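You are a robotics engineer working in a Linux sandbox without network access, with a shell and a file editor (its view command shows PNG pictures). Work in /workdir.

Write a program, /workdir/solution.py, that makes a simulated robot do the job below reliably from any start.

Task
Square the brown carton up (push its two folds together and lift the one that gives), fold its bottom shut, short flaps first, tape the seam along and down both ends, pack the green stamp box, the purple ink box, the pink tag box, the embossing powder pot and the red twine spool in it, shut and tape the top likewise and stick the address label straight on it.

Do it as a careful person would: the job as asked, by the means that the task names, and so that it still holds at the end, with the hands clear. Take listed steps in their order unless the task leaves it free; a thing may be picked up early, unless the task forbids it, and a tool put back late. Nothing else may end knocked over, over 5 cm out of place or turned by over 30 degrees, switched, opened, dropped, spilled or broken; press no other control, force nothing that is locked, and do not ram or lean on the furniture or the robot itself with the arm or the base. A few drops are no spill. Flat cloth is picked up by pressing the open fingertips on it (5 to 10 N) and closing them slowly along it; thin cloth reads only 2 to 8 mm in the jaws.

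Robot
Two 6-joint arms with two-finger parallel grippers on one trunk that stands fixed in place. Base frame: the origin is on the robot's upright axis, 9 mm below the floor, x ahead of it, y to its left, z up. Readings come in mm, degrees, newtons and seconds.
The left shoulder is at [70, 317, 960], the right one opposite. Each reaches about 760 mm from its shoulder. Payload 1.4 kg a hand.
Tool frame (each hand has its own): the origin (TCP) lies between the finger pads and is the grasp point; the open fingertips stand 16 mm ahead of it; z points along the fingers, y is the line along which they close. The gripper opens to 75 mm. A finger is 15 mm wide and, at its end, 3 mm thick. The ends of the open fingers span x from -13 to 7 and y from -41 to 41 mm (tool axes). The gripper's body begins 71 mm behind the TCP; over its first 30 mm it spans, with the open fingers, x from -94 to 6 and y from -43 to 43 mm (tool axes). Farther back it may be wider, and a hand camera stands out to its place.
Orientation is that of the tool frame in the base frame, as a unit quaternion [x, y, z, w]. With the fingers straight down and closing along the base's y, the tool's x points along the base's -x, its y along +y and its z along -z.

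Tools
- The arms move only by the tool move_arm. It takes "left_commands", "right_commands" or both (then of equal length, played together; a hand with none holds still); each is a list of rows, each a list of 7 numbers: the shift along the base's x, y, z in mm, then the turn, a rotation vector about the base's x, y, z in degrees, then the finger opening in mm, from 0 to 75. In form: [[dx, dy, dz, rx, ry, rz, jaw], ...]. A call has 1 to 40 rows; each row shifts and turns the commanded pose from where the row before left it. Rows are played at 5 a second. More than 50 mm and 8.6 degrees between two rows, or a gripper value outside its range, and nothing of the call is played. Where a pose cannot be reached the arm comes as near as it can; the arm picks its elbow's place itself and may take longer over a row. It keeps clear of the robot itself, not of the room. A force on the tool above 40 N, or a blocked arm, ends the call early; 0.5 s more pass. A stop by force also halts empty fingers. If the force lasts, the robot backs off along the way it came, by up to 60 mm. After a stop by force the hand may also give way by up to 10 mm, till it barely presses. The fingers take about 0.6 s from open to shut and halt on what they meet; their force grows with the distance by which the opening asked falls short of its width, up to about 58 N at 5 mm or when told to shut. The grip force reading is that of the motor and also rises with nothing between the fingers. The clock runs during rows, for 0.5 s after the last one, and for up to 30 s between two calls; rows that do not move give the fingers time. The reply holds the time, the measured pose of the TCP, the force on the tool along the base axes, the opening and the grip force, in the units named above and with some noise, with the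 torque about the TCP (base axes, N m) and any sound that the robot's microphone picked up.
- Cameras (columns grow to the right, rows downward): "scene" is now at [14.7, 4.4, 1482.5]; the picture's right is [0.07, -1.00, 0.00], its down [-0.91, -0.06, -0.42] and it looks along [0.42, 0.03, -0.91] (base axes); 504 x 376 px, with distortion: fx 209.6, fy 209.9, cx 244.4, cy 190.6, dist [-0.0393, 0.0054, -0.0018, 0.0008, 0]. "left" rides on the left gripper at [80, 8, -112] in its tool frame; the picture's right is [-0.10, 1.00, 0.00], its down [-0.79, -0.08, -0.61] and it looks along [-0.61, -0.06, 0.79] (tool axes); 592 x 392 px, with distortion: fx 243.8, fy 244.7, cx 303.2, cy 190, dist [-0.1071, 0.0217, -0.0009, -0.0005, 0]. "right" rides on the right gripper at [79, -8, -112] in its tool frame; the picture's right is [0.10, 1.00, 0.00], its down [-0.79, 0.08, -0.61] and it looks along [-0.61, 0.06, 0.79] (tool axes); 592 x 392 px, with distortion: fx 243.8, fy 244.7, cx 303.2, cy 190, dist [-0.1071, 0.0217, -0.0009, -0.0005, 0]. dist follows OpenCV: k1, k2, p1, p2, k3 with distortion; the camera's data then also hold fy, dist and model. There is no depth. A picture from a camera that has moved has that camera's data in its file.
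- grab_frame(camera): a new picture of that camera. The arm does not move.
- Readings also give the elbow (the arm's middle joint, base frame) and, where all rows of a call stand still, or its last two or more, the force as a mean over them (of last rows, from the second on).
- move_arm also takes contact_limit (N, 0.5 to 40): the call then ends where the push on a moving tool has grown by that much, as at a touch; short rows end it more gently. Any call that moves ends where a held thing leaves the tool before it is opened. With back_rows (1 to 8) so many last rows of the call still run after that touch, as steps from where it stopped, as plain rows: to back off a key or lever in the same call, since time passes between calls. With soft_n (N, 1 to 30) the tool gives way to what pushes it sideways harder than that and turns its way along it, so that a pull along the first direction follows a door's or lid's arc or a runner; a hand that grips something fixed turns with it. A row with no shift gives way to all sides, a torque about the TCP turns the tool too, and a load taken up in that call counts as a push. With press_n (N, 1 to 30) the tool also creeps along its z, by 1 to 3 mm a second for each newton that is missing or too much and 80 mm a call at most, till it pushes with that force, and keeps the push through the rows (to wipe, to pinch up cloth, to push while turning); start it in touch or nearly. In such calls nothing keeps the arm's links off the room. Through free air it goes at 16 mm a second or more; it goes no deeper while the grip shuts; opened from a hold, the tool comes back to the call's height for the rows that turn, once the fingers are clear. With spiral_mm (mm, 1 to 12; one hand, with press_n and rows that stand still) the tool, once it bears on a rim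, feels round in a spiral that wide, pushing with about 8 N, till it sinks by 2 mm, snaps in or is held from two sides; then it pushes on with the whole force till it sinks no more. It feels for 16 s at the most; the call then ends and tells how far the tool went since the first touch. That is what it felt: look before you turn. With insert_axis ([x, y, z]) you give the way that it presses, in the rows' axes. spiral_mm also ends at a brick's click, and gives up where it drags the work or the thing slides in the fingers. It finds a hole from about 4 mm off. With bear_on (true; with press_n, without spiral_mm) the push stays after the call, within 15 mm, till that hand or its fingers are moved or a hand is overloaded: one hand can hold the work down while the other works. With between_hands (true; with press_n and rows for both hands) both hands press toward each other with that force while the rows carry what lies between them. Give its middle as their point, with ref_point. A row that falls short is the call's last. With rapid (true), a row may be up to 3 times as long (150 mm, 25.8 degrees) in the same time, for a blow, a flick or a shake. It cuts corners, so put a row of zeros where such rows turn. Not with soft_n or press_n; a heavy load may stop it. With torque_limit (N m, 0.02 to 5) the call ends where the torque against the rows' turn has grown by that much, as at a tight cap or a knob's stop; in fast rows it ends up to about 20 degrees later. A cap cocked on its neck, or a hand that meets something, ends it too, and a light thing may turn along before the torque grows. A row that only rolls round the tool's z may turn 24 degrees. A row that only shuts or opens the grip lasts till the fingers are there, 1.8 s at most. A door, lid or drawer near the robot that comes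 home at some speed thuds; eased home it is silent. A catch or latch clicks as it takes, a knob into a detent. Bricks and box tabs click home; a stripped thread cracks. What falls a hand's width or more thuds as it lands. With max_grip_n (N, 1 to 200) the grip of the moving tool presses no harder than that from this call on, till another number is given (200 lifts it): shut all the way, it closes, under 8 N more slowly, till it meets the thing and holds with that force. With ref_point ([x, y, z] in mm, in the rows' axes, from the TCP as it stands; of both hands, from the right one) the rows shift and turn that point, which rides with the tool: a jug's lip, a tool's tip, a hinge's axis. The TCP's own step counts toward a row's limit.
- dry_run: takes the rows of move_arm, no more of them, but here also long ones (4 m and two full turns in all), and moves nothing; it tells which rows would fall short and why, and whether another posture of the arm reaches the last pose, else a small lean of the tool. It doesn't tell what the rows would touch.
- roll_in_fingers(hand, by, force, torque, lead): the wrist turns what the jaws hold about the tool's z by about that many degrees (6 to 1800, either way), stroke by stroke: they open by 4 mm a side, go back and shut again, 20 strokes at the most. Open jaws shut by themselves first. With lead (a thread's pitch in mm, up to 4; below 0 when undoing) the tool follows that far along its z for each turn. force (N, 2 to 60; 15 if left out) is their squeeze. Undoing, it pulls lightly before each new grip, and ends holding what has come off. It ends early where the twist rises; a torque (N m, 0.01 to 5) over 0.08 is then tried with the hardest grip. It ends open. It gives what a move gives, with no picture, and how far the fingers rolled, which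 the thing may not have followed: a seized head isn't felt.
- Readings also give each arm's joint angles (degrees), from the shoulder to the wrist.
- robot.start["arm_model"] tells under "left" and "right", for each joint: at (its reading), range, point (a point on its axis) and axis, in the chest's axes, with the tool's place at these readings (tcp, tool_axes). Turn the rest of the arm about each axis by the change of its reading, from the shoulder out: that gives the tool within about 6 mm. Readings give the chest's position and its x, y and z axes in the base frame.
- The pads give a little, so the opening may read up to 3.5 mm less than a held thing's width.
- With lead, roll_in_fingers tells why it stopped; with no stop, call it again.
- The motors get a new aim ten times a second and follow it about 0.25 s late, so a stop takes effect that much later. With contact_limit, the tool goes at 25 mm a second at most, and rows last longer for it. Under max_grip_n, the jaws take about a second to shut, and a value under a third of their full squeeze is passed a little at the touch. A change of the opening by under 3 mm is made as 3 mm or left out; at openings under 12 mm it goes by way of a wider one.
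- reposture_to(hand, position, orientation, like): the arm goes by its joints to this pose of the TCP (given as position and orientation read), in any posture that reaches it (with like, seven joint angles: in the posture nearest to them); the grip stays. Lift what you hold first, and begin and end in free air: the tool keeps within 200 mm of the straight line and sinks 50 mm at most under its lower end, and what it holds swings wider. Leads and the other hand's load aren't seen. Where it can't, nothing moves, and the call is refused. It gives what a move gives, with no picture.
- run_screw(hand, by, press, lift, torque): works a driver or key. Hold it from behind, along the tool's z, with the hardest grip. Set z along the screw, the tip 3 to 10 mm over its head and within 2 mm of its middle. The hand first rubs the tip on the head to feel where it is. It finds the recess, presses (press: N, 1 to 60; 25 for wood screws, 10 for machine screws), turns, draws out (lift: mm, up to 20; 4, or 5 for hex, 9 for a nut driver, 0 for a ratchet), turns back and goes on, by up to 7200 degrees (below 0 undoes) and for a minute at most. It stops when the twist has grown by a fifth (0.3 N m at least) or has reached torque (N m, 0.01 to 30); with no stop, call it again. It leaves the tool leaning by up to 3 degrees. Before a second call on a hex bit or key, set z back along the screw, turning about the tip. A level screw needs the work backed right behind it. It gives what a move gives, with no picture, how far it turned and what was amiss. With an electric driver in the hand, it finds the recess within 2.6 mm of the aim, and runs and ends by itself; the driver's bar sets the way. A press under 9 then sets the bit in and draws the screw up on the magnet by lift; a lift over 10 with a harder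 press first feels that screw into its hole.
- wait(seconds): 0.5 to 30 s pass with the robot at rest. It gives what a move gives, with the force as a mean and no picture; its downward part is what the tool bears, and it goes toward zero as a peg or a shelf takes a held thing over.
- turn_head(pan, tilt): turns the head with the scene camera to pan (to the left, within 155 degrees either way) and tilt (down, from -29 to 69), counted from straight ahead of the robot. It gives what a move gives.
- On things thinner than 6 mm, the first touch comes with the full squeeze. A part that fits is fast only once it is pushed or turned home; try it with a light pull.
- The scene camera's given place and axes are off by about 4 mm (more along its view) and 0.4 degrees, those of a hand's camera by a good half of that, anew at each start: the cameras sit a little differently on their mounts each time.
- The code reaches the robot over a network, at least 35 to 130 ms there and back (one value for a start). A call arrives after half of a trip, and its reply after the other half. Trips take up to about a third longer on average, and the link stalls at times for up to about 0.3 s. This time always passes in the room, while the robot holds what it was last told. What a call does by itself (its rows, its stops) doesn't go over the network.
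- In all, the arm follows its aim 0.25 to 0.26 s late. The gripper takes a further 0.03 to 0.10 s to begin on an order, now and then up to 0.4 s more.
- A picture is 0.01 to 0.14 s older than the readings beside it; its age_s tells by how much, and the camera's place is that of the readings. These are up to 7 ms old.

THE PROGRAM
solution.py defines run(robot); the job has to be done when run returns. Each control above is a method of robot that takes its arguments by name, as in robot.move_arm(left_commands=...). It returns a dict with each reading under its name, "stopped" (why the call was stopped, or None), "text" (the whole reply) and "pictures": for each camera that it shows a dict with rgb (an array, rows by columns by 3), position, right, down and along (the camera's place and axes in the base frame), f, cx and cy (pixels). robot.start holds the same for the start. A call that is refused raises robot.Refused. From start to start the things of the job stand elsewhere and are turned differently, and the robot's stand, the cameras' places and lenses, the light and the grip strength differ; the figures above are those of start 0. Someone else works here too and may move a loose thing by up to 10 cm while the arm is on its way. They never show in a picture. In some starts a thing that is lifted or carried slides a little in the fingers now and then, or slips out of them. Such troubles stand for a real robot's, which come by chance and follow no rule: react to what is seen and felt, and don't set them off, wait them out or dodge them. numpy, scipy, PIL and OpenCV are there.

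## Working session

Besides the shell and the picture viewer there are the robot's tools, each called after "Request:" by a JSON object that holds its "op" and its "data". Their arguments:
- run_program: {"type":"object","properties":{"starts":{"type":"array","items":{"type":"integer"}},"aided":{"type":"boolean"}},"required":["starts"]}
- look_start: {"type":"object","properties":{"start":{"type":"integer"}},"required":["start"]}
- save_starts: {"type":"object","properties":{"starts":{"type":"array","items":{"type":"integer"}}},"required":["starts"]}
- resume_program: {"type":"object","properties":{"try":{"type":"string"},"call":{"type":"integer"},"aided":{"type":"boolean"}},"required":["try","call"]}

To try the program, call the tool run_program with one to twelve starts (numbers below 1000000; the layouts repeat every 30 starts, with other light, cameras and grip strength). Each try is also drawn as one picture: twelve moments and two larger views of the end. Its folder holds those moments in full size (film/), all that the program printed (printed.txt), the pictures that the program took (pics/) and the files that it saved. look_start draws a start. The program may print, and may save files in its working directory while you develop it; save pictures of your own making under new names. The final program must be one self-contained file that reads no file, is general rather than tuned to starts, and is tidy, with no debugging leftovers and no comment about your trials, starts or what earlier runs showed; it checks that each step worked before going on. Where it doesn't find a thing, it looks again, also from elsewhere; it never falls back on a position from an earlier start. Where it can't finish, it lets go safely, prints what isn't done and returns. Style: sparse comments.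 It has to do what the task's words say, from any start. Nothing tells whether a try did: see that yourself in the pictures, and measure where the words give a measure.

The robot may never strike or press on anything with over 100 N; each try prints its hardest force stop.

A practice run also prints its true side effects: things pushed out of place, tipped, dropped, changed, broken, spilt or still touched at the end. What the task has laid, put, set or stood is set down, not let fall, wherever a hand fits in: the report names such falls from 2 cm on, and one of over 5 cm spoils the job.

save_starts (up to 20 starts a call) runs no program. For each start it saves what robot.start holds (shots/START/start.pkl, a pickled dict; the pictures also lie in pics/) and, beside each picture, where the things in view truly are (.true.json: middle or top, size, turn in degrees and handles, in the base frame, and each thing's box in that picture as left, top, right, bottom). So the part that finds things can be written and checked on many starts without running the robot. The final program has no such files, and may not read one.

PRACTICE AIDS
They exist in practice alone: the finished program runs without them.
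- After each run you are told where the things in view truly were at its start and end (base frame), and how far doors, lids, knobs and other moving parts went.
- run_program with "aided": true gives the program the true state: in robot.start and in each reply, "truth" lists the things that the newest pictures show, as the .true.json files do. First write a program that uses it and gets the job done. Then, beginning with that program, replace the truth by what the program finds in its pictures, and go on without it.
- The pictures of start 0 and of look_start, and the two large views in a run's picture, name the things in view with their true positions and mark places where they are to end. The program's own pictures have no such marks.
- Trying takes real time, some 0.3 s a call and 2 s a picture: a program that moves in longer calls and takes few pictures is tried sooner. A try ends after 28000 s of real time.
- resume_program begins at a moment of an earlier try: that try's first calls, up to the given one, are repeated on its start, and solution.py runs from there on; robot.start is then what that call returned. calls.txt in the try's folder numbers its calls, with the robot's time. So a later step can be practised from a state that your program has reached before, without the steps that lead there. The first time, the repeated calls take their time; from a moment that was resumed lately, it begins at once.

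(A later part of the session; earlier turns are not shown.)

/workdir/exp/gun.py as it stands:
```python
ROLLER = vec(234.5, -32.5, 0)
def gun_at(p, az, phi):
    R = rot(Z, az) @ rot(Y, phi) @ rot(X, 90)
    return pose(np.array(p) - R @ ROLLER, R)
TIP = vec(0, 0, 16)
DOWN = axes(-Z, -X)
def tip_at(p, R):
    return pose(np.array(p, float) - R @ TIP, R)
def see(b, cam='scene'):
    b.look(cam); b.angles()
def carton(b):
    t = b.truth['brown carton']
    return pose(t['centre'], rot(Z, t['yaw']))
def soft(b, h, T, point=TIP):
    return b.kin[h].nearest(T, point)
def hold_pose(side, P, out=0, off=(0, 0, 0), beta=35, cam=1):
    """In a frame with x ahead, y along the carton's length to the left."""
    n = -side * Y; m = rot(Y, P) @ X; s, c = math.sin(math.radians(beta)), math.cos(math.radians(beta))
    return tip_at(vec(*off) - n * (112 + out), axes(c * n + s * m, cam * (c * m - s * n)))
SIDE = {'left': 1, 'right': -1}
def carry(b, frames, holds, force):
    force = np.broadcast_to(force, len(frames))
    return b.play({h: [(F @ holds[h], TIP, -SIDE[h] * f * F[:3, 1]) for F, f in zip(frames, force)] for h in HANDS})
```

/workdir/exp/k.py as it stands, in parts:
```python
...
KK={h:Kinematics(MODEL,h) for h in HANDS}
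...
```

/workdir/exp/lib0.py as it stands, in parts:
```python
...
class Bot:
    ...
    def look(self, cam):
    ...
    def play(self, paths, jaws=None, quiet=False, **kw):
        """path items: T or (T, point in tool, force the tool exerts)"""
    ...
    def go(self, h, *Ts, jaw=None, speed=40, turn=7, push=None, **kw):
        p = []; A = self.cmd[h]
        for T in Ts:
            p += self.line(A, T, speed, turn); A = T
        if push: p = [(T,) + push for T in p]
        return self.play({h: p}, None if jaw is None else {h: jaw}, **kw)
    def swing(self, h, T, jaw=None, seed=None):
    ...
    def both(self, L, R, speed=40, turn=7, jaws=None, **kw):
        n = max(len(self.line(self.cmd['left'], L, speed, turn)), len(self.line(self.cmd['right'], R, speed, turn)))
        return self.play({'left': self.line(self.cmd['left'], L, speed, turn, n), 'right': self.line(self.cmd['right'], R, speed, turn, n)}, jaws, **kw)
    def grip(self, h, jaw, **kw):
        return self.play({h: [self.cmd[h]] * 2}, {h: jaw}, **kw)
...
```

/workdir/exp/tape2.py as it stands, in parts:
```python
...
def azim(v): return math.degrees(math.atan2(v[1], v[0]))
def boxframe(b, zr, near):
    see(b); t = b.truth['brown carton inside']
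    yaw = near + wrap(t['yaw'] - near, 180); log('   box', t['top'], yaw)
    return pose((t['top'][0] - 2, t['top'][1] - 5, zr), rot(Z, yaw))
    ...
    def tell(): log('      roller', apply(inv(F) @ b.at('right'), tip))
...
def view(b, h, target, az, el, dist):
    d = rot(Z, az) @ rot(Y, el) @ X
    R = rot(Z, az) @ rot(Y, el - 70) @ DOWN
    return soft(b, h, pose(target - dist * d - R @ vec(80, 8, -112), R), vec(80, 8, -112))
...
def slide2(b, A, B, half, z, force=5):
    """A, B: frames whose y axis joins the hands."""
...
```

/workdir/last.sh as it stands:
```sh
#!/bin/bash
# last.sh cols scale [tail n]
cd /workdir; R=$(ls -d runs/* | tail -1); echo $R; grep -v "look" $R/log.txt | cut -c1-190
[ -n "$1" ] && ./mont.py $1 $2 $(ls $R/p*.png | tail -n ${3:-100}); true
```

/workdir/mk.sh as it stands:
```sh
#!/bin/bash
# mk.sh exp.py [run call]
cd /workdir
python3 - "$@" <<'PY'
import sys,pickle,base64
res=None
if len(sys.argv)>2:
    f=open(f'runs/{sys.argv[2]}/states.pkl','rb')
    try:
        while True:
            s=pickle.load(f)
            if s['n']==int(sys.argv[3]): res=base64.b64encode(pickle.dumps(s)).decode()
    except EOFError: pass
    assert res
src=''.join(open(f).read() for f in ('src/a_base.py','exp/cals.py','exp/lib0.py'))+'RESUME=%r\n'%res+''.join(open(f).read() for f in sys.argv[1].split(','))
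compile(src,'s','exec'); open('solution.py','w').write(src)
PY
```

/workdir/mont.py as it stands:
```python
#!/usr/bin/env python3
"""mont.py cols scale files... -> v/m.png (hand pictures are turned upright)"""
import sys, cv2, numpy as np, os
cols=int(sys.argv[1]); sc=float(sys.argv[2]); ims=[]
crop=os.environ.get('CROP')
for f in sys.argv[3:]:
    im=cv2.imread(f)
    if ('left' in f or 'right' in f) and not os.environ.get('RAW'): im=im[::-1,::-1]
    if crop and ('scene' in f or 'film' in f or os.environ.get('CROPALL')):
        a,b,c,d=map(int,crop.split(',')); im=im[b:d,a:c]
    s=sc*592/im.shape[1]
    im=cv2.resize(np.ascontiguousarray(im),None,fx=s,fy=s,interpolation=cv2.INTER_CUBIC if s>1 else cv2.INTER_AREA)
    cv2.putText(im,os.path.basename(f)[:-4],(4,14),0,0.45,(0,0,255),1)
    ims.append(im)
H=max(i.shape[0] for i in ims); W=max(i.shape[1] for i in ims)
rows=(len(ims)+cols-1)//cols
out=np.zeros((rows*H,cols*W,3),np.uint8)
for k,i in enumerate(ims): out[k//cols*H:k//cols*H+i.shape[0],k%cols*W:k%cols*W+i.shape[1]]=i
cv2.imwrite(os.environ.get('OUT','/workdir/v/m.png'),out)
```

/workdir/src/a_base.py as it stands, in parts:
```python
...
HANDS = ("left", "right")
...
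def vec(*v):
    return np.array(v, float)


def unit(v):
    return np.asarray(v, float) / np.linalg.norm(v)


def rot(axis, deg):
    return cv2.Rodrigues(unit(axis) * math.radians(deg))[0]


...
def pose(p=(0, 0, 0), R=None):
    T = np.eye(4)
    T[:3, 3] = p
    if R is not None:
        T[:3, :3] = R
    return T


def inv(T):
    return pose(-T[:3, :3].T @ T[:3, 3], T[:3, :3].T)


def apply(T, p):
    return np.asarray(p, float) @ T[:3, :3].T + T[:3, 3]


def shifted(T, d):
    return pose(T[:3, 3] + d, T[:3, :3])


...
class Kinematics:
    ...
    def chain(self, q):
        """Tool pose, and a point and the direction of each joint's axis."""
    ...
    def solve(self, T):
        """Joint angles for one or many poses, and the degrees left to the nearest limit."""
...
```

View /workdir/v/a.png

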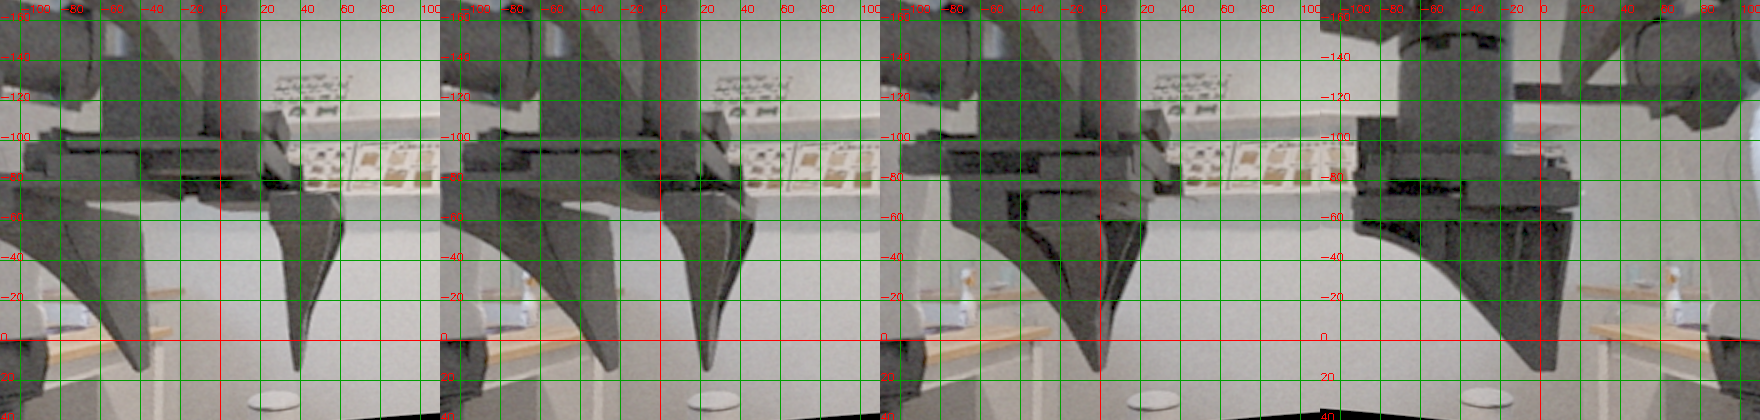

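```bash
cd /workdir
cat exp/e21.py exp/e23.py exp/e24.py exp/e27.py exp/e34.py fake.py
```

```text
def run(robot):
    b = Bot(robot, 9)
    A = pose((449, 70, 916), rot(Z, 3))
    def short(h, th, r=55, off=0, lean=15):
        s = SIDE[h]; t = math.radians(th); o = 4 + off
        p = vec(0, s * (104 - r * math.sin(t) + o * math.cos(t)), -3 + r * math.cos(t) + o * math.sin(t))
        return soft(b, h, A @ tip_at(p, rot(X, -s * lean) @ rot(Y, -20) @ DOWN))
    def go(th, **kw): b.both(*[short(h, th, **kw) for h in HANDS], quiet=True)
    def arc(a0, a1): b.play({h: [short(h, a) for a in np.linspace(a0, a1, 2 + int(abs(a1 - a0) / 12))] for h in HANDS})
    go(0, off=30); go(0, off=8); see(b)
    a0 = 0
    for a in (60, 90, 120, 145, 165):
        arc(a0, a); see(b); a0 = max(0, a - 85); arc(a, a0); see(b)
    b.wait(10); see(b); see(b, 'left')
    b.both(*[A @ tip_at((0, SIDE[h] * 150, 120), rot(Y, -30) @ DOWN) for h in HANDS], quiet=True); see(b)
def run(robot):
    b = Bot(robot, 9)
    A = pose((452, 73, 916), rot(Z, 2))
    def hold(z): return soft(b, 'left', A @ tip_at((-28, 0, z), rot(Y, -18) @ DOWN))
    def edge(s, th, up=0, f=0):
        t = math.radians(th); r = np.interp(th, (0, 50, 90), (76, 76, 70))
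        T = soft(b, 'right', A @ tip_at((s * (76 - r * math.sin(t)), -105, r * math.cos(t) + 9 + up), level('right', 70)) @ pose((0, 0, 22)))
        return (T, TIP - 22 * Z, -f * Z) if f else T
    b.both(hold(110), shifted(edge(1, 0, 30), -60 * Y), jaws={'left': 75}, quiet=True); see(b, 'left')
    b.both(hold(-15), edge(1, 0, 15), speed=12); see(b); see(b, 'right')
    for s in (1, -1):
        b.play({'right': [edge(s, 0, 7), edge(s, 0, 0), edge(s, 0, 0, 3), edge(s, 0, 0, 7)]}); see(b, 'right')
        for a in (20, 45, 70, 90):
            b.play({'right': [edge(s, t, 0, np.interp(t, (0, 15, 40, 70, 90), (7, 10, 10, 6, 6))) for t in np.linspace(a - 20, a, 5)]}); see(b, 'right')
        b.play({'right': [edge(s, t, 4) for t in np.linspace(90, 30, 8)] + [edge(s, 20, 30)]}, quiet=True); see(b)
        if s > 0:
            b.go('left', hold(110), shifted(hold(130), 150 * Y), speed=15); see(b)
            b.go('right', edge(-1, 0, 30), edge(-1, 0, 15), speed=20); see(b, 'right')
    b.go('right', shifted(edge(-1, 20, 30), -100 * Y)); see(b)
def run(robot):
    b = Bot(robot, 9)
    A = pose((456, 76, 916), rot(Z, 2))
    def edge(s, th, up=0, f=0):
        t = math.radians(th); r = np.interp(th, (0, 50, 90), (76, 76, 70))
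        T = soft(b, 'right', A @ tip_at((s * (76 - r * math.sin(t)) - 12, -105, r * math.cos(t) + 11 + up), level('right', 70)) @ pose((0, 0, 30)))
        return (T, TIP - 30 * Z, -f * Z) if f else T
    b.go('right', edge(-1, 22, 30), edge(-1, 22, 10), quiet=True)
    b.play({'right': [edge(-1, 22, 0, f) for f in (0, 2, 5)] + [edge(-1, t, 0, np.interp(t, (0, 15, 40, 70, 90), (7, 9, 9, 6, 6))) for t in np.linspace(24, 90, 14)]}); see(b, 'right')
    b.play({'right': [edge(-1, t, 4) for t in np.linspace(90, 30, 8)] + [edge(-1, 20, 30)]}, quiet=True); see(b)
    slide(b, pose((456, 76, 739), rot(Z, 2)), pose((440, 10, 739), rot(Z, 42)), 125)
    b.go('right', pose((330, -380, 1000), rot(Y, -30) @ DOWN), quiet=True); see(b); b.tell('gun')
    t = b.truth['red tape gun']; G = pose(t['handles'][0], rot(Z, t['yaw'])); b.mem['G0'] = G
    def H(psi, pitch, up=0):
        p = rot(Y, psi) @ vec(-250, 0, 27)
        return soft(b, 'right', G @ pose((-5 + 1.6 * psi, 0, p[2] - 29 + up), rot(Y, pitch - 90) @ DOWN), vec(0, 0, 0))
    b.go('right', H(0, 65, 80), jaw=60, quiet=True); b.go('right', H(0, 65), speed=15); b.grip('right', 0, max_grip_n=10); b.look('right')
    for a in (30, 60, 90):
        b.play({'right': [H(t, 65 - t * .72, t / 12) for t in np.linspace(a - 30, a, 9)]}); b.look('scene'); b.tell('gun')
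    for f in (7, 5, 3.5):
        b.grip('right', 0, max_grip_n=f); b.look('right'); b.tell('gun')
    b.grip('right', 0, max_grip_n=200); b.look('scene'); b.tell('gun')
def run(robot):
    b = Bot(robot, 9)
    F = pose((440, 1, 917), rot(Z, 30)); U = F[:3, 0]
    H = pose((33, 0, -4), rot(Y, -35) @ DOWN); tip = apply(inv(H), ROLLER); b.mem['tip'] = tip
    def hold(u, v, z): return soft(b, 'left', tip_at(apply(F, (u, v, z)), level('left', 60, 28)))
    def G(u, z, phi): return gun_at(apply(F, (u, 0, z)), 30, phi) @ H
    def gun(u, z, phi, f=(0, 0), speed=8):
        b.go('right', G(u, z, phi), speed=speed, turn=3, push=(tip, f[0] * U + f[1] * Z))
        log('      roller', apply(inv(F) @ b.at('right'), tip)); see(b); b.tell('tape')
    b.go('left', hold(-60, 100, 100), hold(-60, -42, 75)); b.go('left', hold(-60, -42, 25), hold(-60, -30, 4), speed=8, push=(TIP, -2 * Z))
    b.go('left', hold(-60, -30, 3), push=(TIP, -7 * Z)); see(b)
    b.go('right', shifted(b.cmd['right'], 100 * Z))
    b.swing('right', G(90, 100, 45))
    gun(95, 30, 50, speed=20)
    gun(95, 12, 50, (0, -6))
    gun(60, 12, 50, (0, -6))
    gun(30, 12, 50, (0, -6))
    gun(60, 12, 50, (0, -6))
    gun(95, 12, 50, (0, -6))
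    gun(95, 60, 50)
def run(robot):
    b = Bot(robot, 9); _p = b.play; b.play = lambda *a, **k: _p(*a, **dict(k, quiet=True))
    F = pose((436, 3, 917), rot(Z, 31))
    wall(b, F); put_gun(b); F = boxframe(b, 917, 30)
    F = spin(b, F, -62 - azim(F[:3, 0]), False); F = spin(b, F, -152 - azim(F[:3, 0]), True) @ pose(R=rot(Z, 180))
    if robot.__class__.__name__ == 'R': b.truth['red tape gun'] = dict(handles=[[298, -286, 770]], yaw=-11, n=0)
    pick_gun(b); top(b, F, -50); wall(b, F); put_gun(b)
    if robot.__class__.__name__ != 'R': F = boxframe(b, 917, 30)
    F = spin(b, F, 90 - azim(F[:3, 0]), True)
"""Runs solution.py against an ideal robot, to catch errors and unreachable poses."""
import pickle, json, sys, os, numpy as np, shutil
from scipy.spatial.transform import Rotation
ns={}; exec(open('/workdir/solution.py').read(),ns)
n=sys.argv[1]
class R:
    class Refused(Exception): pass
    def __init__(s):
        s.start=pickle.load(open(f'/workdir/shots/{n}/start.pkl','rb'))
        s.start['truth']=[t for c in ('scene','left','right') for t in json.load(open(f'/workdir/shots/{n}/pics/000_{c}.true.json'))['things']]
        s.r=dict(s.start); s.r.pop('arm_model'); s.K={h:ns['Kinematics'](s.start,h) for h in ('left','right')}
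        if ns.get('RESUME'):
            st=pickle.loads(ns['base64'].b64decode(ns['RESUME'])); s.r.update(st['r']); s.T=dict(st['raw'])
        else: s.T={h:ns['tool_pose'](s.r,h) for h in s.K}
    def move_arm(s,**kw):
        for h in s.K:
            q=np.array(s.r[h+'_joint angles'])[[0,1,3,4,5,6]]
            for r in kw.get(h+'_commands',[]):
                s.T[h]=ns['pose'](s.T[h][:3,3]+r[:3],ns['from_rotvec'](r[3:6])@s.T[h][:3,:3]); q=s.K[h].solve(s.T[h])[0]; s.r[h+'_width']=r[6]
            s.r[h+'_joint angles']=list(np.insert(q,2,0)); s.r[h+'_position']=list(s.T[h][:3,3]); s.r[h+'_orientation']=list(Rotation.from_matrix(s.T[h][:3,:3]).as_quat())
        return dict(s.r)
    def __getattr__(s,k): return lambda **kw: dict(s.r)
shutil.rmtree('/tmp/fake',ignore_errors=True); os.makedirs('/tmp/fake'); os.chdir('/tmp/fake')
ns['run'](R())
```

```bash
cd /workdir && cat > exp/e37.py <<'E'
def splay(b, F):
    """F: rim frame, y along the seam toward the left hand"""
    def at(h, a, r=55, up=0, f=0):
        s, t = SIDE[h], math.radians(a)
        T = soft(b, h, F @ tip_at(vec(0, s * (100 + r * math.sin(t)), r * math.cos(t) + up), rot(Y, -10 if s > 0 else 0) @ DOWN))
        return (T, TIP, f * F[:3, :3] @ vec(0, s * math.cos(t), -math.sin(t))) if f else T
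    for h in HANDS: b.swing(h, at(h, -15, up=55), jaw=0)
    b.both(*[at(h, -15) for h in HANDS], speed=15); see(b)
    for a0, a1 in ((-15, 45), (45, 90)):
        b.play({h: [at(h, a, f=np.clip(1 + a / 20, .1, 5)) for a in np.linspace(a0, a1, 10)] for h in HANDS}, quiet=False); see(b)
    b.play({h: [at(h, a) for a in np.linspace(80, 10, 8)] + [at(h, 10, up=u) for u in (30, 60)] for h in HANDS}); see(b)
GOODS = {'green stamp box': (66, 46, 30), 'purple ink box': (70, 38, 26), 'pink tag box': (62, 42, 22), 'embossing powder pot': (41, 41, 38), 'red twine spool': (40, 40, 40)}
SLOTS = [('pink tag box', 52, 34, 10, 17, 1), ('green stamp box', 44, -26, 10, -12, 1), ('purple ink box', 44, -26, 10, -12, -1), ('embossing powder pot', 62, 36, 12, 19, -1), ('red twine spool', 10, 36, 0, 19, -1)]
def pack(b, F, name, a, c, phi, psi, s):
    b.look('scene'); t = b.truth[name]; l, w, h = GOODS[name]
    p = vec(*t['centre']) - (2, 5, 2); rad = azim(p - b.kin['left'].base)
    R = rot(Z, rad) @ rot(Y, -psi) @ rot(Z, -90 * s) @ rot(Y, phi) @ DOWN if l == w else rot(Z, t['yaw']) @ rot(Y, phi) @ DOWN
    G = soft(b, 'left', tip_at(p + (h / 2 - min(h - 5, 20)) * Z, R))
    b.swing('left', soft(b, 'left', shifted(G, 90 * Z)), jaw=w + 24); b.go('left', shifted(G, 35 * Z), speed=20); b.go('left', G, speed=8, quiet=False)
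    b.grip('left', 0, max_grip_n=10, quiet=False)
    P = inv(b.at('left')) @ pose(p, rot(Z, t['yaw']))
    R = F[:3, :3] @ rot(Y, -psi) @ rot(Z, -90 * s) @ rot(Y, phi) @ DOWN
    Rt = R @ P[:3, :3]
    T = pose(apply(F, (c, s * a, -100 + abs(Rt[2]) @ (l, w, h) / 2 - 2)), Rt) @ inv(P)
    up = soft(b, 'left', tip_at(apply(F, (0, s * a, 125)), R)); mid = soft(b, 'left', shifted(T, 90 * Z - .6 * c * F[:3, 0]))
    b.go('left', soft(b, 'left', shifted(G, 100 * Z)), soft(b, 'left', shifted(G, 220 * Z)), speed=20); b.look('left')
    b.swing('left', up); b.go('left', mid, speed=15, quiet=False); b.go('left', T, speed=8, quiet=False); see(b); b.tell(name); b.look('left')
    b.grip('left', w + 10); b.go('left', mid, up, speed=15); b.look('left'); b.tell(name, 'inside')
def run(robot):
    b = Bot(robot, 9); _p = b.play; b.play = lambda *a, **k: _p(*a, **dict(k, quiet=k.get('quiet', True)))
    A = pose((452, 6, 846), rot(Z, 1)); F = pose((440, 30, 846), rot(Z, -35))
    slide2(b, A, F, 108, -45)
    real = robot.__class__.__name__ != 'R'
    if real: F = boxframe(b, 846, 55) @ pose(R=rot(Z, -90))
    b.both(*[soft(b, h, shifted(b.cmd[h], 90 * Z)) for h in HANDS])
    splay(b, F)
    b.swing('right', pose((300, -350, 980), DOWN))
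    if real: F = boxframe(b, 846, 55) @ pose(R=rot(Z, -90))
    for s in SLOTS: pack(b, F, *s)
    b.swing('left', view(b, 'left', apply(F, (0, 0, -100)), -35, 78, 400), jaw=75); b.look('left'); b.tell('box', 'pot', 'spool', 'inside')
E
./mk.sh exp/gun.py,exp/steps.py,exp/tape2.py,exp/e37.py 043_start9 335 && python3 fake.py 9
```

```text
(no output)
```

Request:
{"op": "resume_program", "data": {"try": "043_start9", "call": 335, "aided": true}}

```text
start 9: the program ran to its end; ended at 642 s after 97 calls; force stops 0; side effects: purple ink box was let fall 2 cm into its place; picture: runs/044_start9/film.png
truly, at the start (base frame, mm): brown carton middle [471.0, 29.0, 742.0], turned -91.0 degrees; green stamp box middle [448.0, 426.0, 762.0], turned -21.0 degrees; brown carton inside top [426.0, 30.0, 819.0], turned -91.0 degrees; purple ink box middle [417.0, 344.0, 760.0], turned -21.0 degrees; pink tag box middle [385.0, 259.0, 758.0], turned -21.0 degrees; embossing powder pot middle [510.0, 358.0, 766.0], turned -21.0 degrees; red twine spool middle [476.0, 269.0, 767.0], turned -21.0 degrees; address label middle [432.0, -468.0, 816.0], turned -102.0 degrees; red tape gun middle [393.0, -287.0, 770.0], turned -11.0 degrees; label feeder middle [458.0, -474.0, 778.0], turned -102.0 degrees; brown carton right bottom flap middle [382.0, -150.0, 745.0], turned to -0.0 degrees (shut 90.0, open 0.0); brown carton back bottom flap middle [379.0, -119.0, 752.0], turned to 0.0 degrees (shut 90.0, open 0.0); order goods board middle [449.0, 327.0, 746.0], turned -21.0 degrees; brown carton back wall middle [468.0, -121.0, 752.0], turned to 178.0 degrees (shut 90.0, open 0.0); brown carton back top flap middle [556.0, -123.0, 752.0], turned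 to 0.0 degrees (shut 90.0, open 0.0)
truly, at the end (base frame, mm): brown carton middle [486.0, -12.0, 793.0], turned -106.0 degrees; green stamp box middle [412.0, 61.0, 768.0], turned -96.0 degrees; pink tag box middle [461.0, 69.0, 761.0], turned -95.0 degrees; embossing powder pot middle [501.0, 379.0, 766.0], turned -17.0 degrees; red twine spool middle [473.0, 289.0, 767.0], turned -13.0 degrees; address label middle [432.0, -468.0, 816.0], turned -102.0 degrees; brown carton front top flap middle [494.0, -14.0, 881.0], turned to -5.3 degrees (shut 90.0, open 0.0); red tape gun middle [397.0, -282.0, 770.0], turned -10.0 degrees; brown carton back top flap middle [362.0, 23.0, 884.0], turned to 32.0 degrees (shut 90.0, open 0.0); brown carton right top flap middle [380.0, -119.0, 873.0], turned to -41.3 degrees (shut 90.0, open 0.0); label feeder middle [458.0, -474.0, 778.0], turned -102.0 degrees; brown carton left top flap middle [454.0, 144.0, 861.0], turned to -64.2 degrees (shut 90.0, open 0.0); brown carton right wall middle [382.0, -94.0, 797.0], turned to 89.7 degrees (shut 90.0, open 0.0); brown carton left wall middle [441.0, 112.0, 797.0], turned to 89.7 degrees (shut 90.0, open 0.0); brown carton back wall middle [338.0, 30.0, 802.0], turned to 90.3 degrees (shut 90.0, open 0.0); brown carton left bottom flap middle [429.0, 76.0, 750.0], turned to 89.5 degrees (shut 90.0, open 0.0)
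truly, parts that move: brown carton right bottom flap turns from 90 (shut) to 0 (open) degrees: -0 at the start, -0 to 89.5 on the way, 89.5 at the end; brown carton back bottom flap turns from 90 (shut) to 0 (open) degrees: 0 at the start, 0 to 86.6 on the way, 86.6 at the end; brown carton back wall turns from 90 (shut) to 0 (open) degrees: 178 at the start, 90.3 to 178 on the way, 90.3 at the end; brown carton back top flap turns from 90 (shut) to 0 (open) degrees: 0 at the start, -0.7 to 80.8 on the way, 32 at the end; brown carton right wall turns from 90 (shut) to 0 (open) degrees: 89.7 at the start, 89.6 to 89.7 on the way, 89.7 at the end; brown carton left wall turns from 90 (shut) to 0 (open) degrees: 89.7 at the start, 89.6 to 89.7 on the way, 89.7 at the end; brown carton right top flap turns from 90 (shut) to 0 (open) degrees: -0 at the start, -84.9 to -0 on the way, -41.3 at the end; brown carton left top flap turns from 90 (shut) to 0 (open) degrees: 1.3 at the start, -123.4 to 1.3 on the way, -64.2 at the end
```

```bash
cd /workdir && ./last.sh 7 0.45
```

```text
runs/044_start9
       BT=1 BW=90 FT=1 LB=89 LT=-19 LW=89 RB=89 RT=-19 RW=89 ([509.0, 1.0, 802.0], -121.0, 94)
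   box [446.0, 39.0, 753.0] 59.0
       BT=1 BW=90 FB=86 FT=1 LB=89 LT=-19 LW=89 RB=89 RT=-19 RW=89 ([509.0, 1.0, 802.0], -121.0, 94)
348 t503 l [515 153 906] err [1.8 -1.3 5.2] [0.2 -1.1 0.3] F [9 -7 5] push [0.9 1.7 -3.7] w 0.0 
348 t503 r [371 -86 901] err [-1.5 -0.8 -0.4] [-1 0.4 0.2] F [5 4 5] push [-0.9 -1.2 -2.2] w 0.0 
       BB=86 BT=1 BW=90 FB=86 FT=1 LB=89 LT=-38 LW=89 RB=89 RT=-37 RW=89 ([510.0, 0.0, 801.0], -121.0, 93)
350 t505 l [523 166 859] err [1.5 -2.6 -2.7] [0.5 -0.4 -0 ] F [10 -4 5] push [-0.3 -0.3 -4.2] w 0.0 
350 t505 r [366 -96 865] err [2.2 3.3 2.7] [0.6 -0.7 0.1] F [-0 1 6] push [-0.1 -0.2 -6 ] w 0.0 
       BB=86 BT=1 BW=90 FB=86 FT=1 LB=89 LT=-91 LW=89 RB=89 RT=-84 RW=89 ([509.0, 1.0, 802.0], -121.0, 93)
       BB=86 BT=1 BW=90 FB=86 FT=1 LB=89 LT=-45 LW=89 RB=89 RT=-41 RW=89 ([509.0, 1.0, 802.0], -121.0, 94)
       BB=86 BT=1 BW=90 FB=86 FT=1 LB=89 LT=-45 LW=89 RT=-41 ([509.0, 1.0, 802.0], -121.0, 94)
   box [445.0, 39.0, 753.0] 59.0
359 t515 l [395 267 775] err [8 -2.5 9 ] [-0.4 -1.3 0.2] F [-4 2 6] push [-1 0.7 -5.2] w 65.5 
360 t518 l [392 268 770] err [5.4 -0.8 4.5] [-0.1 -1.3 0.3] F [-1 2 2] push [-0.8 0.4 -2.4] w 40.9 
364 t527 l [477 63 876] err [2.8 -2.9 11.1] [-0.3 -1.3 0 ] F [-1 0 2] push [1.8 0.2 -3.3] w 40.9 
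365 t530 l [490 53 784] err [-1.5 -2.6 9.2] [-0 -0.6 -0 ] F [-6 5 5] push [2.2 0.3 -3.7] w 40.9 
       BB=86 BT=1 BW=90 FB=86 FT=1 LB=89 LT=-64 LW=89 RB=89 ([496.0, -16.0, 793.0], -131.0, 87)
      pink tag box {'centre': [503.0, 70.0, 783.0], 'size': [62.0, 42.0, 22.0], 'yaw': -107.0, 'tilt': 41, 'foot_top_z': [751.0, 816.0]}
      C inside {'top': [439.0, 33.0, 753.0], 'size': [198.0, 138.0], 'yaw': -129.0}
      pink tag box {'centre': [508.0, 66.0, 761.0], 'size': [62.0, 42.0, 22.0], 'yaw': -117.0, 'tilt': 3, 'foot_top_z': [749.0, 774.0]}
374 t542 l [439 437 774] err [0.8 -2 3.2] [0.4 -0 -0.3] F [1 -0 2] push [-0.1 0.1 -1.5] w 69.9 
375 t544 l [439 436 771] err [0.6 -2.9 0.7] [0.3 -0.1 -0.2] F [-2 -1 -0] push [-0.2 0.1 -0.3] w 45.0 
379 t554 l [452 72 866] err [-1.5 -2 0.6] [-0.2 -0.2 -0.2] F [-11 9 -2] push [-0.1 0.4 -0.2] w 45.0 
   EXTRA {'the left forearm leant on something, up to 6 N': ''}
380 t557 l [457 65 797] err [16.2 -16.2 21.5] [-3.7 -4.7 -0.3] F [-0 2 4] push [-0.5 3.5 -6 ] w 45.0 
       BB=86 BT=0 BW=90 FB=86 FT=0 LT=-64 LW=89 RB=89 RW=89 ([502.0, -18.0, 793.0], -129.0, 84)
      green stamp box {'centre': [465.0, 73.0, 788.0], 'size': [66.0, 46.0, 30.0], 'yaw': -121.0, 'tilt': 6, 'foot_top_z': [771.0, 805.0]}
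   EXTRA {'the left forearm leant on something, up to 7 N': ''}
   EXTRA {'the left forearm leant on something, up to 6 N': ''}
      green stamp box {'centre': [462.0, 74.0, 768.0], 'size': [66.0, 46.0, 30.0], 'yaw': -120.0, 'tilt': 3, 'foot_top_z': [751.0, 784.0]}
      C inside {'top': [439.0, 33.0, 753.0], 'size': [198.0, 138.0], 'yaw': -129.0}
389 t568 l [412 354 770] err [-0.2 -0.7 3.4] [0.6 -0.1 -0.4] F [-4 -1 2] push [-0.2 -0.2 -1.4] w 62.1 
390 t571 l [413 353 767] err [-0.1 -1.7 0.5] [0 -0 -0.2] F [1 0 0] push [-0.1 0.1 -0.4] w 37.0 
394 t580 l [416 3 860] err [0.2 -0.2 0.8] [-0 -0 0.2] F [-1 0 -0] push [-0.1 -0 -0.2] w 37.0 
   EXTRA {'the left forearm leant on something, up to 7 N': ''}
395 t583 l [426 -5 794] err [22.9 -15.4 24.6] [-3.3 -5.7 0.2] F [-7 4 4] push [-2.9 -0.9 -6.4] w 37.0 
       BB=86 BT=0 BW=90 FB=86 FT=-1 LW=89 RB=89 RT=-41 RW=89 ([503.0, -19.0, 793.0], -129.0, 84)
      purple ink box {'centre': [434.0, -1.0, 788.0], 'size': [70.0, 38.0, 26.0], 'yaw': 60.0, 'tilt': 4, 'foot_top_z': [773.0, 802.0]}
   EXTRA {'the left forearm leant on something, up to 7 N': ''}
   EXTRA {'the left forearm leant on something, up to 7 N': ''}
      C inside {'top': [440.0, 32.0, 753.0], 'size': [198.0, 138.0], 'yaw': -129.0}
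      purple ink box {'centre': [435.0, 1.0, 764.0], 'size': [70.0, 38.0, 26.0], 'yaw': 61.0, 'tilt': 9, 'foot_top_z': [744.0, 783.0]}
404 t594 l [497 378 781] err [0.8 -0.2 3.5] [0.1 -0.1 -0 ] F [1 0 1] push [0.8 -0.5 -1.2] w 65.2 
405 t596 l [497 378 780] err [0.8 -0.7 2.3] [-0 -0.1 -0 ] F [-2 -1 2] push [0.3 -0.1 -0.7] w 44.5 
   EXTRA {'stopped in row 3 (left hand)': 'the held thing left the tool; the commanded pose is now the measured one'}
406 t598 l [496 379 827] err [-0.5 0.5 -170.7] [-0 0.4 0.2] F [-2 -2 -1] push [-50.4 17.4 65.5] w 22.0 stopped in row 3 (left hand): the held thing left the tool; the commanded pose is now t
409 t603 l [420 -24 874] err [-1.2 -2.2 4.6] [-0.3 -0.1 0 ] F [4 -4 3] push [0.3 -0.7 -1.2] w 0.0 
410 t606 l [442 -36 786] err [2.3 -2.4 7.2] [-0.7 -0.8 0.1] F [-3 2 3] push [0.1 -0.8 -1.8] w 0.0 
       BB=86 BT=0 BW=90 FB=86 FT=0 LT=-50 LW=89 RB=89 RT=-41 RW=89 ([488.0, -54.0, 793.0], -131.0, 87)
      embossing powder pot {'centre': [501.0, 379.0, 766.0], 'size': [41.0, 41.0, 38.0], 'yaw': -17.0, 'tilt': 0, 'foot_top_z': [747.0, 785.0]}
      C inside {'top': [431.0, -6.0, 753.0], 'size': [198.0, 138.0], 'yaw': -130.0}
419 t616 l [469 283 782] err [0.7 -2 1.8] [-0.4 -0.2 -0.2] F [-1 -0 1] push [0.3 0.2 -0.7] w 63.6 
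420 t619 l [469 284 782] err [0.7 -1 1.4] [-0.2 -0.2 -0.1] F [-0 2 2] push [0.1 0.1 -0.5] w 42.6 
   EXTRA {'stopped in row 3 (left hand)': 'the held thing left the tool; the commanded pose is now the measured one'}
421 t621 l [466 285 832] err [-3.1 -0.5 -168.3] [-0.3 0.5 0 ] F [-1 0 -0] push [-53.7 18.9 87 ] w 19.6 stopped in row 3 (left hand): the held thing left the tool; the commanded pose is now t
424 t625 l [447 19 876] err [0.8 -0.3 5.8] [-0.2 -0.2 -0.2] F [3 -2 5] push [1 -1 -2.1] w 0.0 
425 t628 l [487 -10 816] err [22.5 -18.5 35.8] [-4.5 -6.2 -0.7] F [0 -1 7] push [0.4 -0.8 -6.8] w 0.0 
       BB=86 BT=80 BW=90 FB=86 FT=0 LB=89 LT=-70 RB=89 RT=-41 RW=89 ([483.0, -58.0, 802.0], -129.0, 93)
      red twine spool {'centre': [473.0, 289.0, 767.0], 'size': [40.0, 40.0, 40.0], 'yaw': -13.0, 'tilt': 0, 'foot_top_z': [747.0, 787.0]}
      C inside {'top': [410.0, 10.0, 753.0], 'size': [198.0, 138.0], 'yaw': -106.0}
      red twine spool {'centre': [473.0, 289.0, 767.0], 'size': [40.0, 40.0, 40.0], 'yaw': -13.0, 'tilt': 0, 'foot_top_z': [747.0, 787.0]}
      pink tag box {'centre': [461.0, 69.0, 761.0], 'size': [62.0, 42.0, 22.0], 'yaw': -95.0, 'tilt': 3, 'foot_top_z': [749.0, 774.0]}
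      red twine spool {'centre': [473.0, 289.0, 767.0], 'size': [40.0, 40.0, 40.0], 'yaw': -13.0, 'tilt': 0, 'foot_top_z': [747.0, 787.0]}
```

View /workdir/v/m.png

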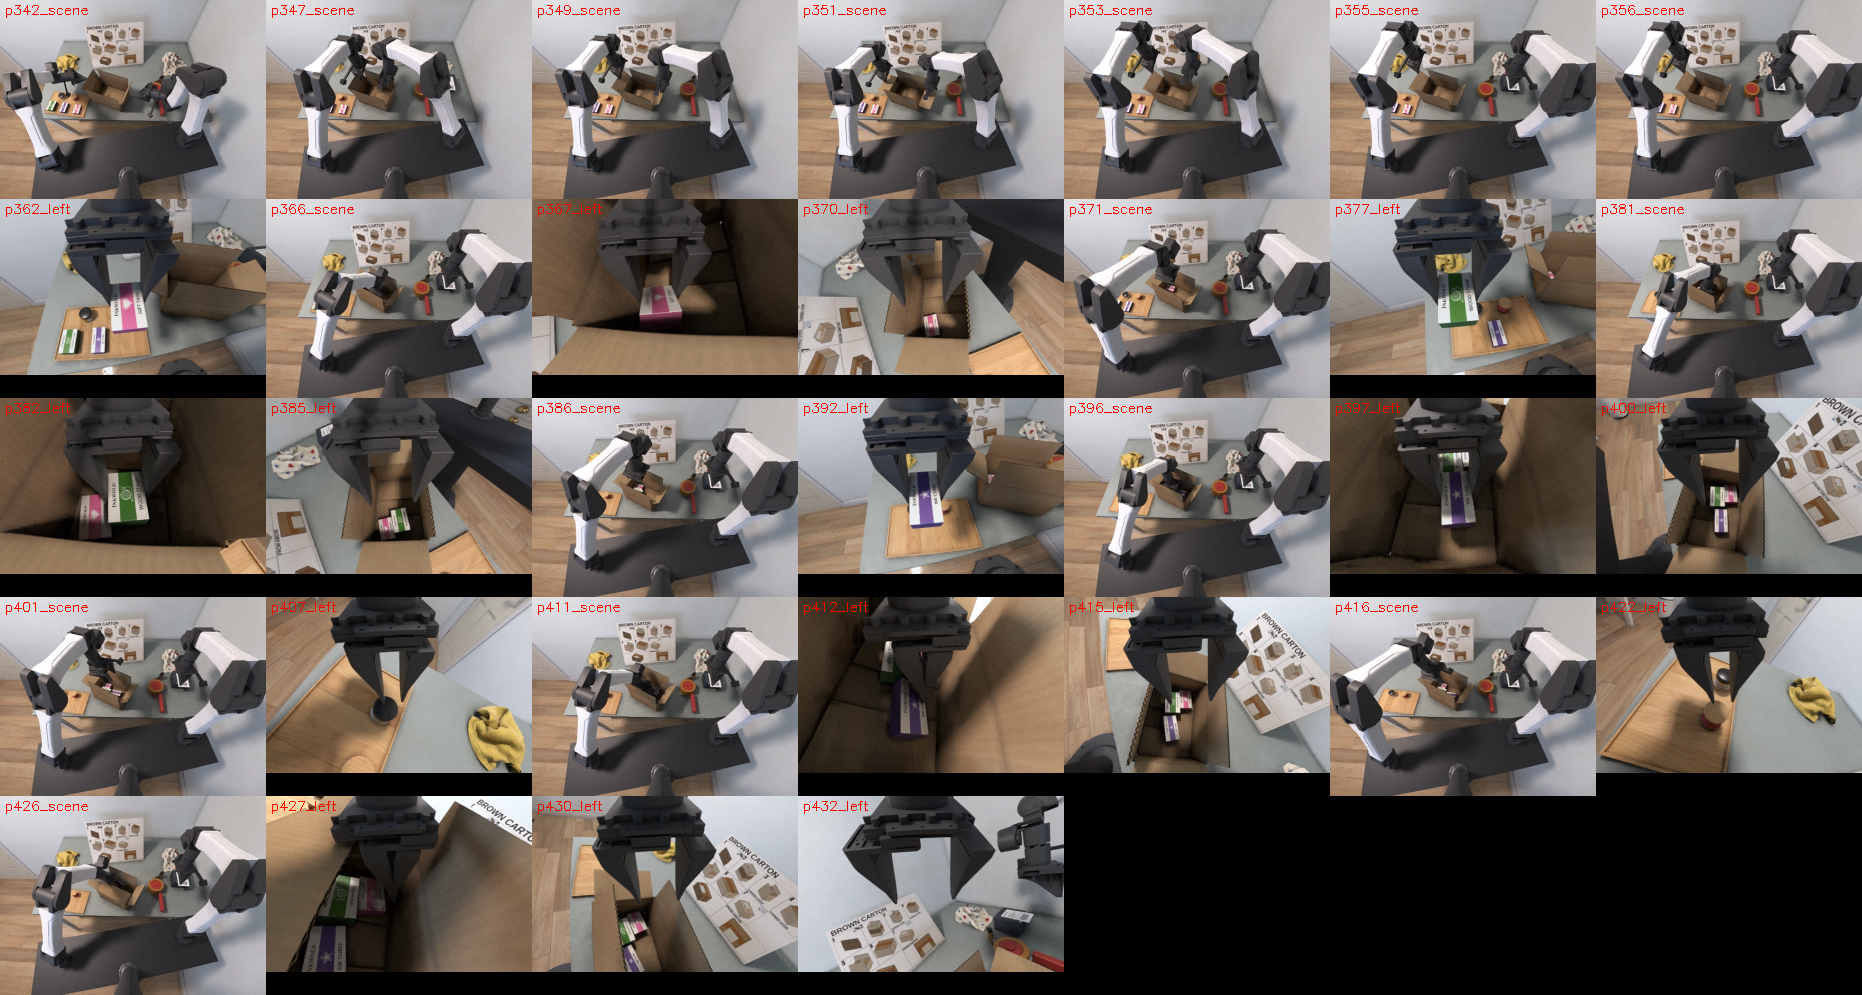

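```bash
cd /workdir
cat exp/k.py; python3 - <<'E'
import json,numpy as np
for n in range(30):
    T={}
    for c in ('scene','left','right'):
        for t in json.load(open(f'shots/{n}/pics/000_{c}.true.json'))['things']: T[t['name']]=t
    s=''
    for k in ('green stamp box','purple ink box','pink tag box','embossing powder pot','red twine spool'):
        if k in T:
            d=np.array(T[k]['centre'][:2])-(60,300); s+=' %3d/%4d'%(np.hypot(*d),(T[k]['yaw']-np.degrees(np.arctan2(d[1],d[0]))+90)%180-90)
    l=T.get('address label'); 
    if l:
        d=np.array(l['centre'][:2])-(60,-300); s+=' | label %s r %d yaw %d rel %d'%(l['centre'],np.hypot(*d),l['yaw'],(l['yaw']+90-np.degrees(np.arctan2(d[1],d[0]))))
    print(n,s,[k for k in T if not k.startswith(('brown','green st','purple','pink t','emboss','red t','address','label f','order'))])
E
```

```text
exec(open('/workdir/src/a_base.py').read()); exec(open('/workdir/exp/cals.py').read()); exec(open('/workdir/exp/gun.py').read())
import itertools
np.set_printoptions(precision=1,suppress=True,linewidth=200)
KK={h:Kinematics(MODEL,h) for h in HANDS}
HANDPTS=np.array([[0,0,8,9],[-6,0,-10,16],[-14,0,-35,27],[-22,0,-62,36],[-15,15,-86,30],[-15,-15,-86,30],[-45,15,-86,30],[-45,-15,-86,30],[-72,15,-86,28],[-72,-15,-86,28],[-44,0,-125,33],[-44,0,-166,38],[20,0,-112,9],[45,0,-112,9],[85,0,-120,24]],float)
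def body(h,T):
    K=KK[h]; q,m=K.solve(T); T2,p,d=K.chain(q)
    W=apply(T2,K.centre); S=[]
    for a,b,r,n in((p[1],p[2],42,6),(p[2],p[3],40,6),(p[3],W,38,3)):
        S+=[np.r_[a+(b-a)*s,r] for s in np.linspace(0,1,n)]
    S.append(np.r_[W+d[4]*55*np.sign((p[4]-W)@d[4]),35])
    return np.vstack([S,np.c_[apply(T2,HANDPTS[:,:3]),HANDPTS[:,3]]]),m,q
GUNPTS=np.array([[x,0,0,18] for x in(-45,-15,15,45)]+[[129+30*math.cos(a),26+30*math.sin(a),0,32] for a in np.arange(6)*1.047]+[[190,-15,0,30],[222,-15,0,29]],float)
FIXED=np.array([[0,0,z,30] for z in range(900,1500,50)]+[[130,y,870,22] for y in range(-400,401,40)],float)
def gap(A,B): return (np.linalg.norm(A[:,None,:3]-B[None,:,:3],axis=-1)-A[:,None,3]-B[None,:,3]).min()
0  577/  62 501/  57 427/  51 504/  68 417/  63 | label [540.0, -255.0, 824.0] r 482 yaw -82 rel 2 []
1  548/  86 461/  85 371/  84 508/ -84 414/ -83 | label [549.0, -327.0, 808.0] r 489 yaw -72 rel 21 []
2  528/ -79 442/ -76 356/ -73 510/ -69 423/ -64 | label [430.0, -503.0, 819.0] r 422 yaw -88 rel 30 []
3  615/  28 579/  20 554/  11 523/  28 486/  18 | label [478.0, -461.0, 818.0] r 447 yaw -98 rel 13 []
4  342/ -10 338/   3 356/  18 419/  -3 425/   9 | label [437.0, -414.0, 808.0] r 393 yaw -76 rel 30 []
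5  491/ -84 403/ -82 314/ -80 465/ -73 376/ -69 | label [555.0, -414.0, 818.0] r 507 yaw -68 rel 34 []
6  441/   1 447/  -9 470/ -20 360/  -4 379/ -18 | label [579.0, -264.0, 820.0] r 520 yaw -85 rel 1 []
7  498/  56 426/  50 360/  41 421/  63 338/  56 | label [579.0, -161.0, 806.0] r 537 yaw -79 rel -3 []
8  513/   8 508/  -1 518/ -11 426/   4 430/  -8 | label [427.0, -459.0, 810.0] r 399 yaw -93 rel 20 []
9  407/ -38 359/ -28 327/ -13 453/ -28 417/ -16 | label [432.0, -468.0, 816.0] r 408 yaw -102 rel 12 []
10  430/ -52 502/ -58 581/ -63 423/ -65 510/ -69 | label [510.0, -332.0, 821.0] r 451 yaw -94 rel 0 []
11  397/ -45 340/ -35 298/ -20 433/ -33 389/ -22 | label [561.0, -459.0, 808.0] r 525 yaw -71 rel 36 []
12  352/   8 375/  21 415/  33 440/  12 469/  23 | label [621.0, -284.0, 821.0] r 561 yaw -74 rel 14 []
13  534/ -44 476/ -36 429/ -27 570/ -35 520/ -27 | label [623.0, -340.0, 809.0] r 564 yaw -65 rel 29 []
14  476/  85 388/  84 299/  82 434/ -84 340/ -82 | label [448.0, -401.0, 814.0] r 400 yaw -80 rel 24 []
15  467/ -15 452/  -4 455/   6 539/  -8 533/   1 | label [493.0, -458.0, 808.0] r 460 yaw -85 rel 25 []
16  567/  77 481/  74 395/  71 513/  85 418/  84 []
17  328/ -46 271/ -33 234/ -15 365/ -32 324/ -18 | label [467.0, -315.0, 825.0] r 407 yaw -102 rel -9 []
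18  402/ -14 432/ -25 477/ -35 338/ -24 387/ -37 | label [315.0, -568.0, 810.0] r 369 yaw -100 rel 36 []
19  446/ -38 397/ -28 363/ -16 491/ -28 453/ -18 | label [396.0, -319.0, 805.0] r 336 yaw -107 rel -13 []
20  490/  67 409/  63 331/  56 425/  75 334/  72 | label [474.0, -327.0, 818.0] r 414 yaw -70 rel 23 []
21  435/ -49 373/ -40 321/ -28 465/ -38 413/ -27 []
22  473/  78 387/  75 302/  71 421/  87 326/  87 | label [491.0, -367.0, 824.0] r 436 yaw -91 rel 7 []
23  397/  -8 419/ -20 459/ -30 326/ -17 367/ -32 | label [570.0, -276.0, 823.0] r 510 yaw -61 rel 26 []
24  335/ -59 413/ -65 496/ -69 341/ -74 434/ -78 | label [668.0, -333.0, 816.0] r 608 yaw -83 rel 10 []
25  393/  13 424/  25 469/  35 483/  16 518/  26 | label [622.0, -203.0, 821.0] r 570 yaw -82 rel -1 []
26  231/ -76 318/ -80 407/ -82 269/  84 363/  85 | label [578.0, -385.0, 822.0] r 524 yaw -60 rel 39 []
27  421/ -34 476/ -43 542/ -50 385/ -47 460/ -55 | label [292.0, -565.0, 825.0] r 352 yaw -82 rel 56 []
28  523/  41 470/  33 426/  23 435/  44 374/  34 | label [478.0, -535.0, 814.0] r 479 yaw -72 rel 47 []
29  286/ -19 327/ -34 385/ -45 234/ -36 300/ -51 | label [513.0, -282.0, 814.0] r 453 yaw -62 rel 25 []
```

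```bash
cd /workdir && cat > exp/ov.py <<'E'
import sys,pickle
exec(open('exp/k.py').read())
K=KK['left']; print(K.base,K.shoulder,K.upper,K.fore,K.wrist,K.centre,K.signs,K.low,K.high)
T,p,d=K.chain(K.LEVEL); print(p,d,T)
def spheres(h,T,jaw):
    K=KK[h]; q,m=K.solve(T); T2,p,d=K.chain(q); W=apply(T,K.centre)
    side=unit(np.cross(Z,(W-K.base)*(1,1,0))); out=np.cross(side,Z)
    onp=lambda x: x-side*((x-K.base)@side)
    S,E,J=onp(p[1]),onp(p[2]),onp(p[3])
    a=unit(W-J); top=np.cross(a,side)
    f=rot(side,math.degrees(math.atan2(K.fore[2],K.fore[0])))@unit(J-E); ft=np.cross(f,side)
    L=[]
    def bar(A,B,r,n): L.extend(np.r_[A+(B-A)*s,r] for s in np.linspace(0,1,n))
    bar(S,E,36,6); bar(E,E+60*ft,42,2); bar(E+60*ft,J,30,7); bar(J,J,38,1)
    bar(W+45*top,W+72*top,34,2); bar(J+35*top,J+35*top,30,1)
    Hs=[[-44,0,-166,33],[-44,0,-128,33],[15,0,-122,9],[38,0,-122,10],[75,0,-128,30]]+[[x,y,-86,26] for x in(-10,-42,-74) for y in(-20,20)]
    for s in(-1,1): Hs+=[[0,s*(jaw/2+1),9,7],[-5,s*(jaw/2),-5,12],[-4,s*(jaw/2+4),-28,15],[-25,s*(jaw/2+4),-28,15]]+[[x,s*(jaw/2+12),-57,19] for x in(-6,-38,-70)]
    Hs=np.array(Hs,float)
    return np.vstack([L,np.c_[apply(T,Hs[:,:3]),Hs[:,3]]])
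ims=[]
for f,jaw,box in (('043_start9/p323_right',0,(200,0,592,392)),('043_start9/p314_right',75,(200,0,592,392)),('044_start9/p342_scene',0,(0,40,504,290)),('044_start9/p351_scene',0,(0,40,504,290))):
    p=pickle.load(open('runs/%s.pkl'%f,'rb')); s=2.2 if 'right' in f else 1.75
    im=cv2.resize(p['rgb'][...,::-1],None,fx=s,fy=s,interpolation=cv2.INTER_CUBIC); im=(255*(im/255.)**.6).astype(np.uint8)
    Kc=np.array([[p['f'],0,p['cx']],[0,p['fy'],p['cy']],[0,0,1]])
    for h in HANDS:
        if h in f: continue
        S=spheres(h,p['hands'][h],jaw); Q=apply(inv(p['C']),S[:,:3])
        uv=cv2.projectPoints(Q,np.zeros(3),np.zeros(3),Kc,np.array(p['dist'],float))[0][:,0]
        for (u,v),q,r in zip(uv,Q,S[:,3]):
            if q[2]>50 and abs(u)<2000: cv2.circle(im,(int((u+.5)*s),int((v+.5)*s)),int(r*p['f']/q[2]*s),(0,0,255),1)
    im=im[int(box[1]*s):int(box[3]*s),int(box[0]*s):int(box[2]*s)]
    ims.append(im[::-1,::-1][230:] if 'right' in f else im)
a=np.hstack(ims[:2]); b=np.hstack(ims[2:]); w=min(a.shape[1],b.shape[1])
cv2.imwrite('v/a.png',np.vstack([a[:,:w],b[:,:w]]))
E
python3 exp/ov.py
```

```text
[ 60.1 299.8 960. ] 19.962367830137794 263.9644090636957 [245.  -0.  60.] 73.97028755304086 [ -44.    -0.  -166.3] [-1.  1. -1.] [-148.  -88.    2.  -88.    2. -118.] [173. 118. 175.  88. 178. 118.]
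[[  60.1  299.8  919.1]
 [  80.1  299.7  960. ]
 [  80.1  299.7 1224. ]
 [ 325.1  299.7 1284. ]
 [ 399.1  299.7 1323.4]
 [ 434.4  299.7 1283.9]] [[ 0.  0. -1.]
 [ 0.  1.  0.]
 [ 0.  1. -0.]
 [ 0.  1. -0.]
 [ 0. -0.  1.]
 [-1.  0.  0.]] [[  -0.     0.     1.   565.4]
 [  -0.     1.    -0.   299.7]
 [  -1.    -0.    -0.  1240. ]
 [   0.     0.     0.     1. ]]
```

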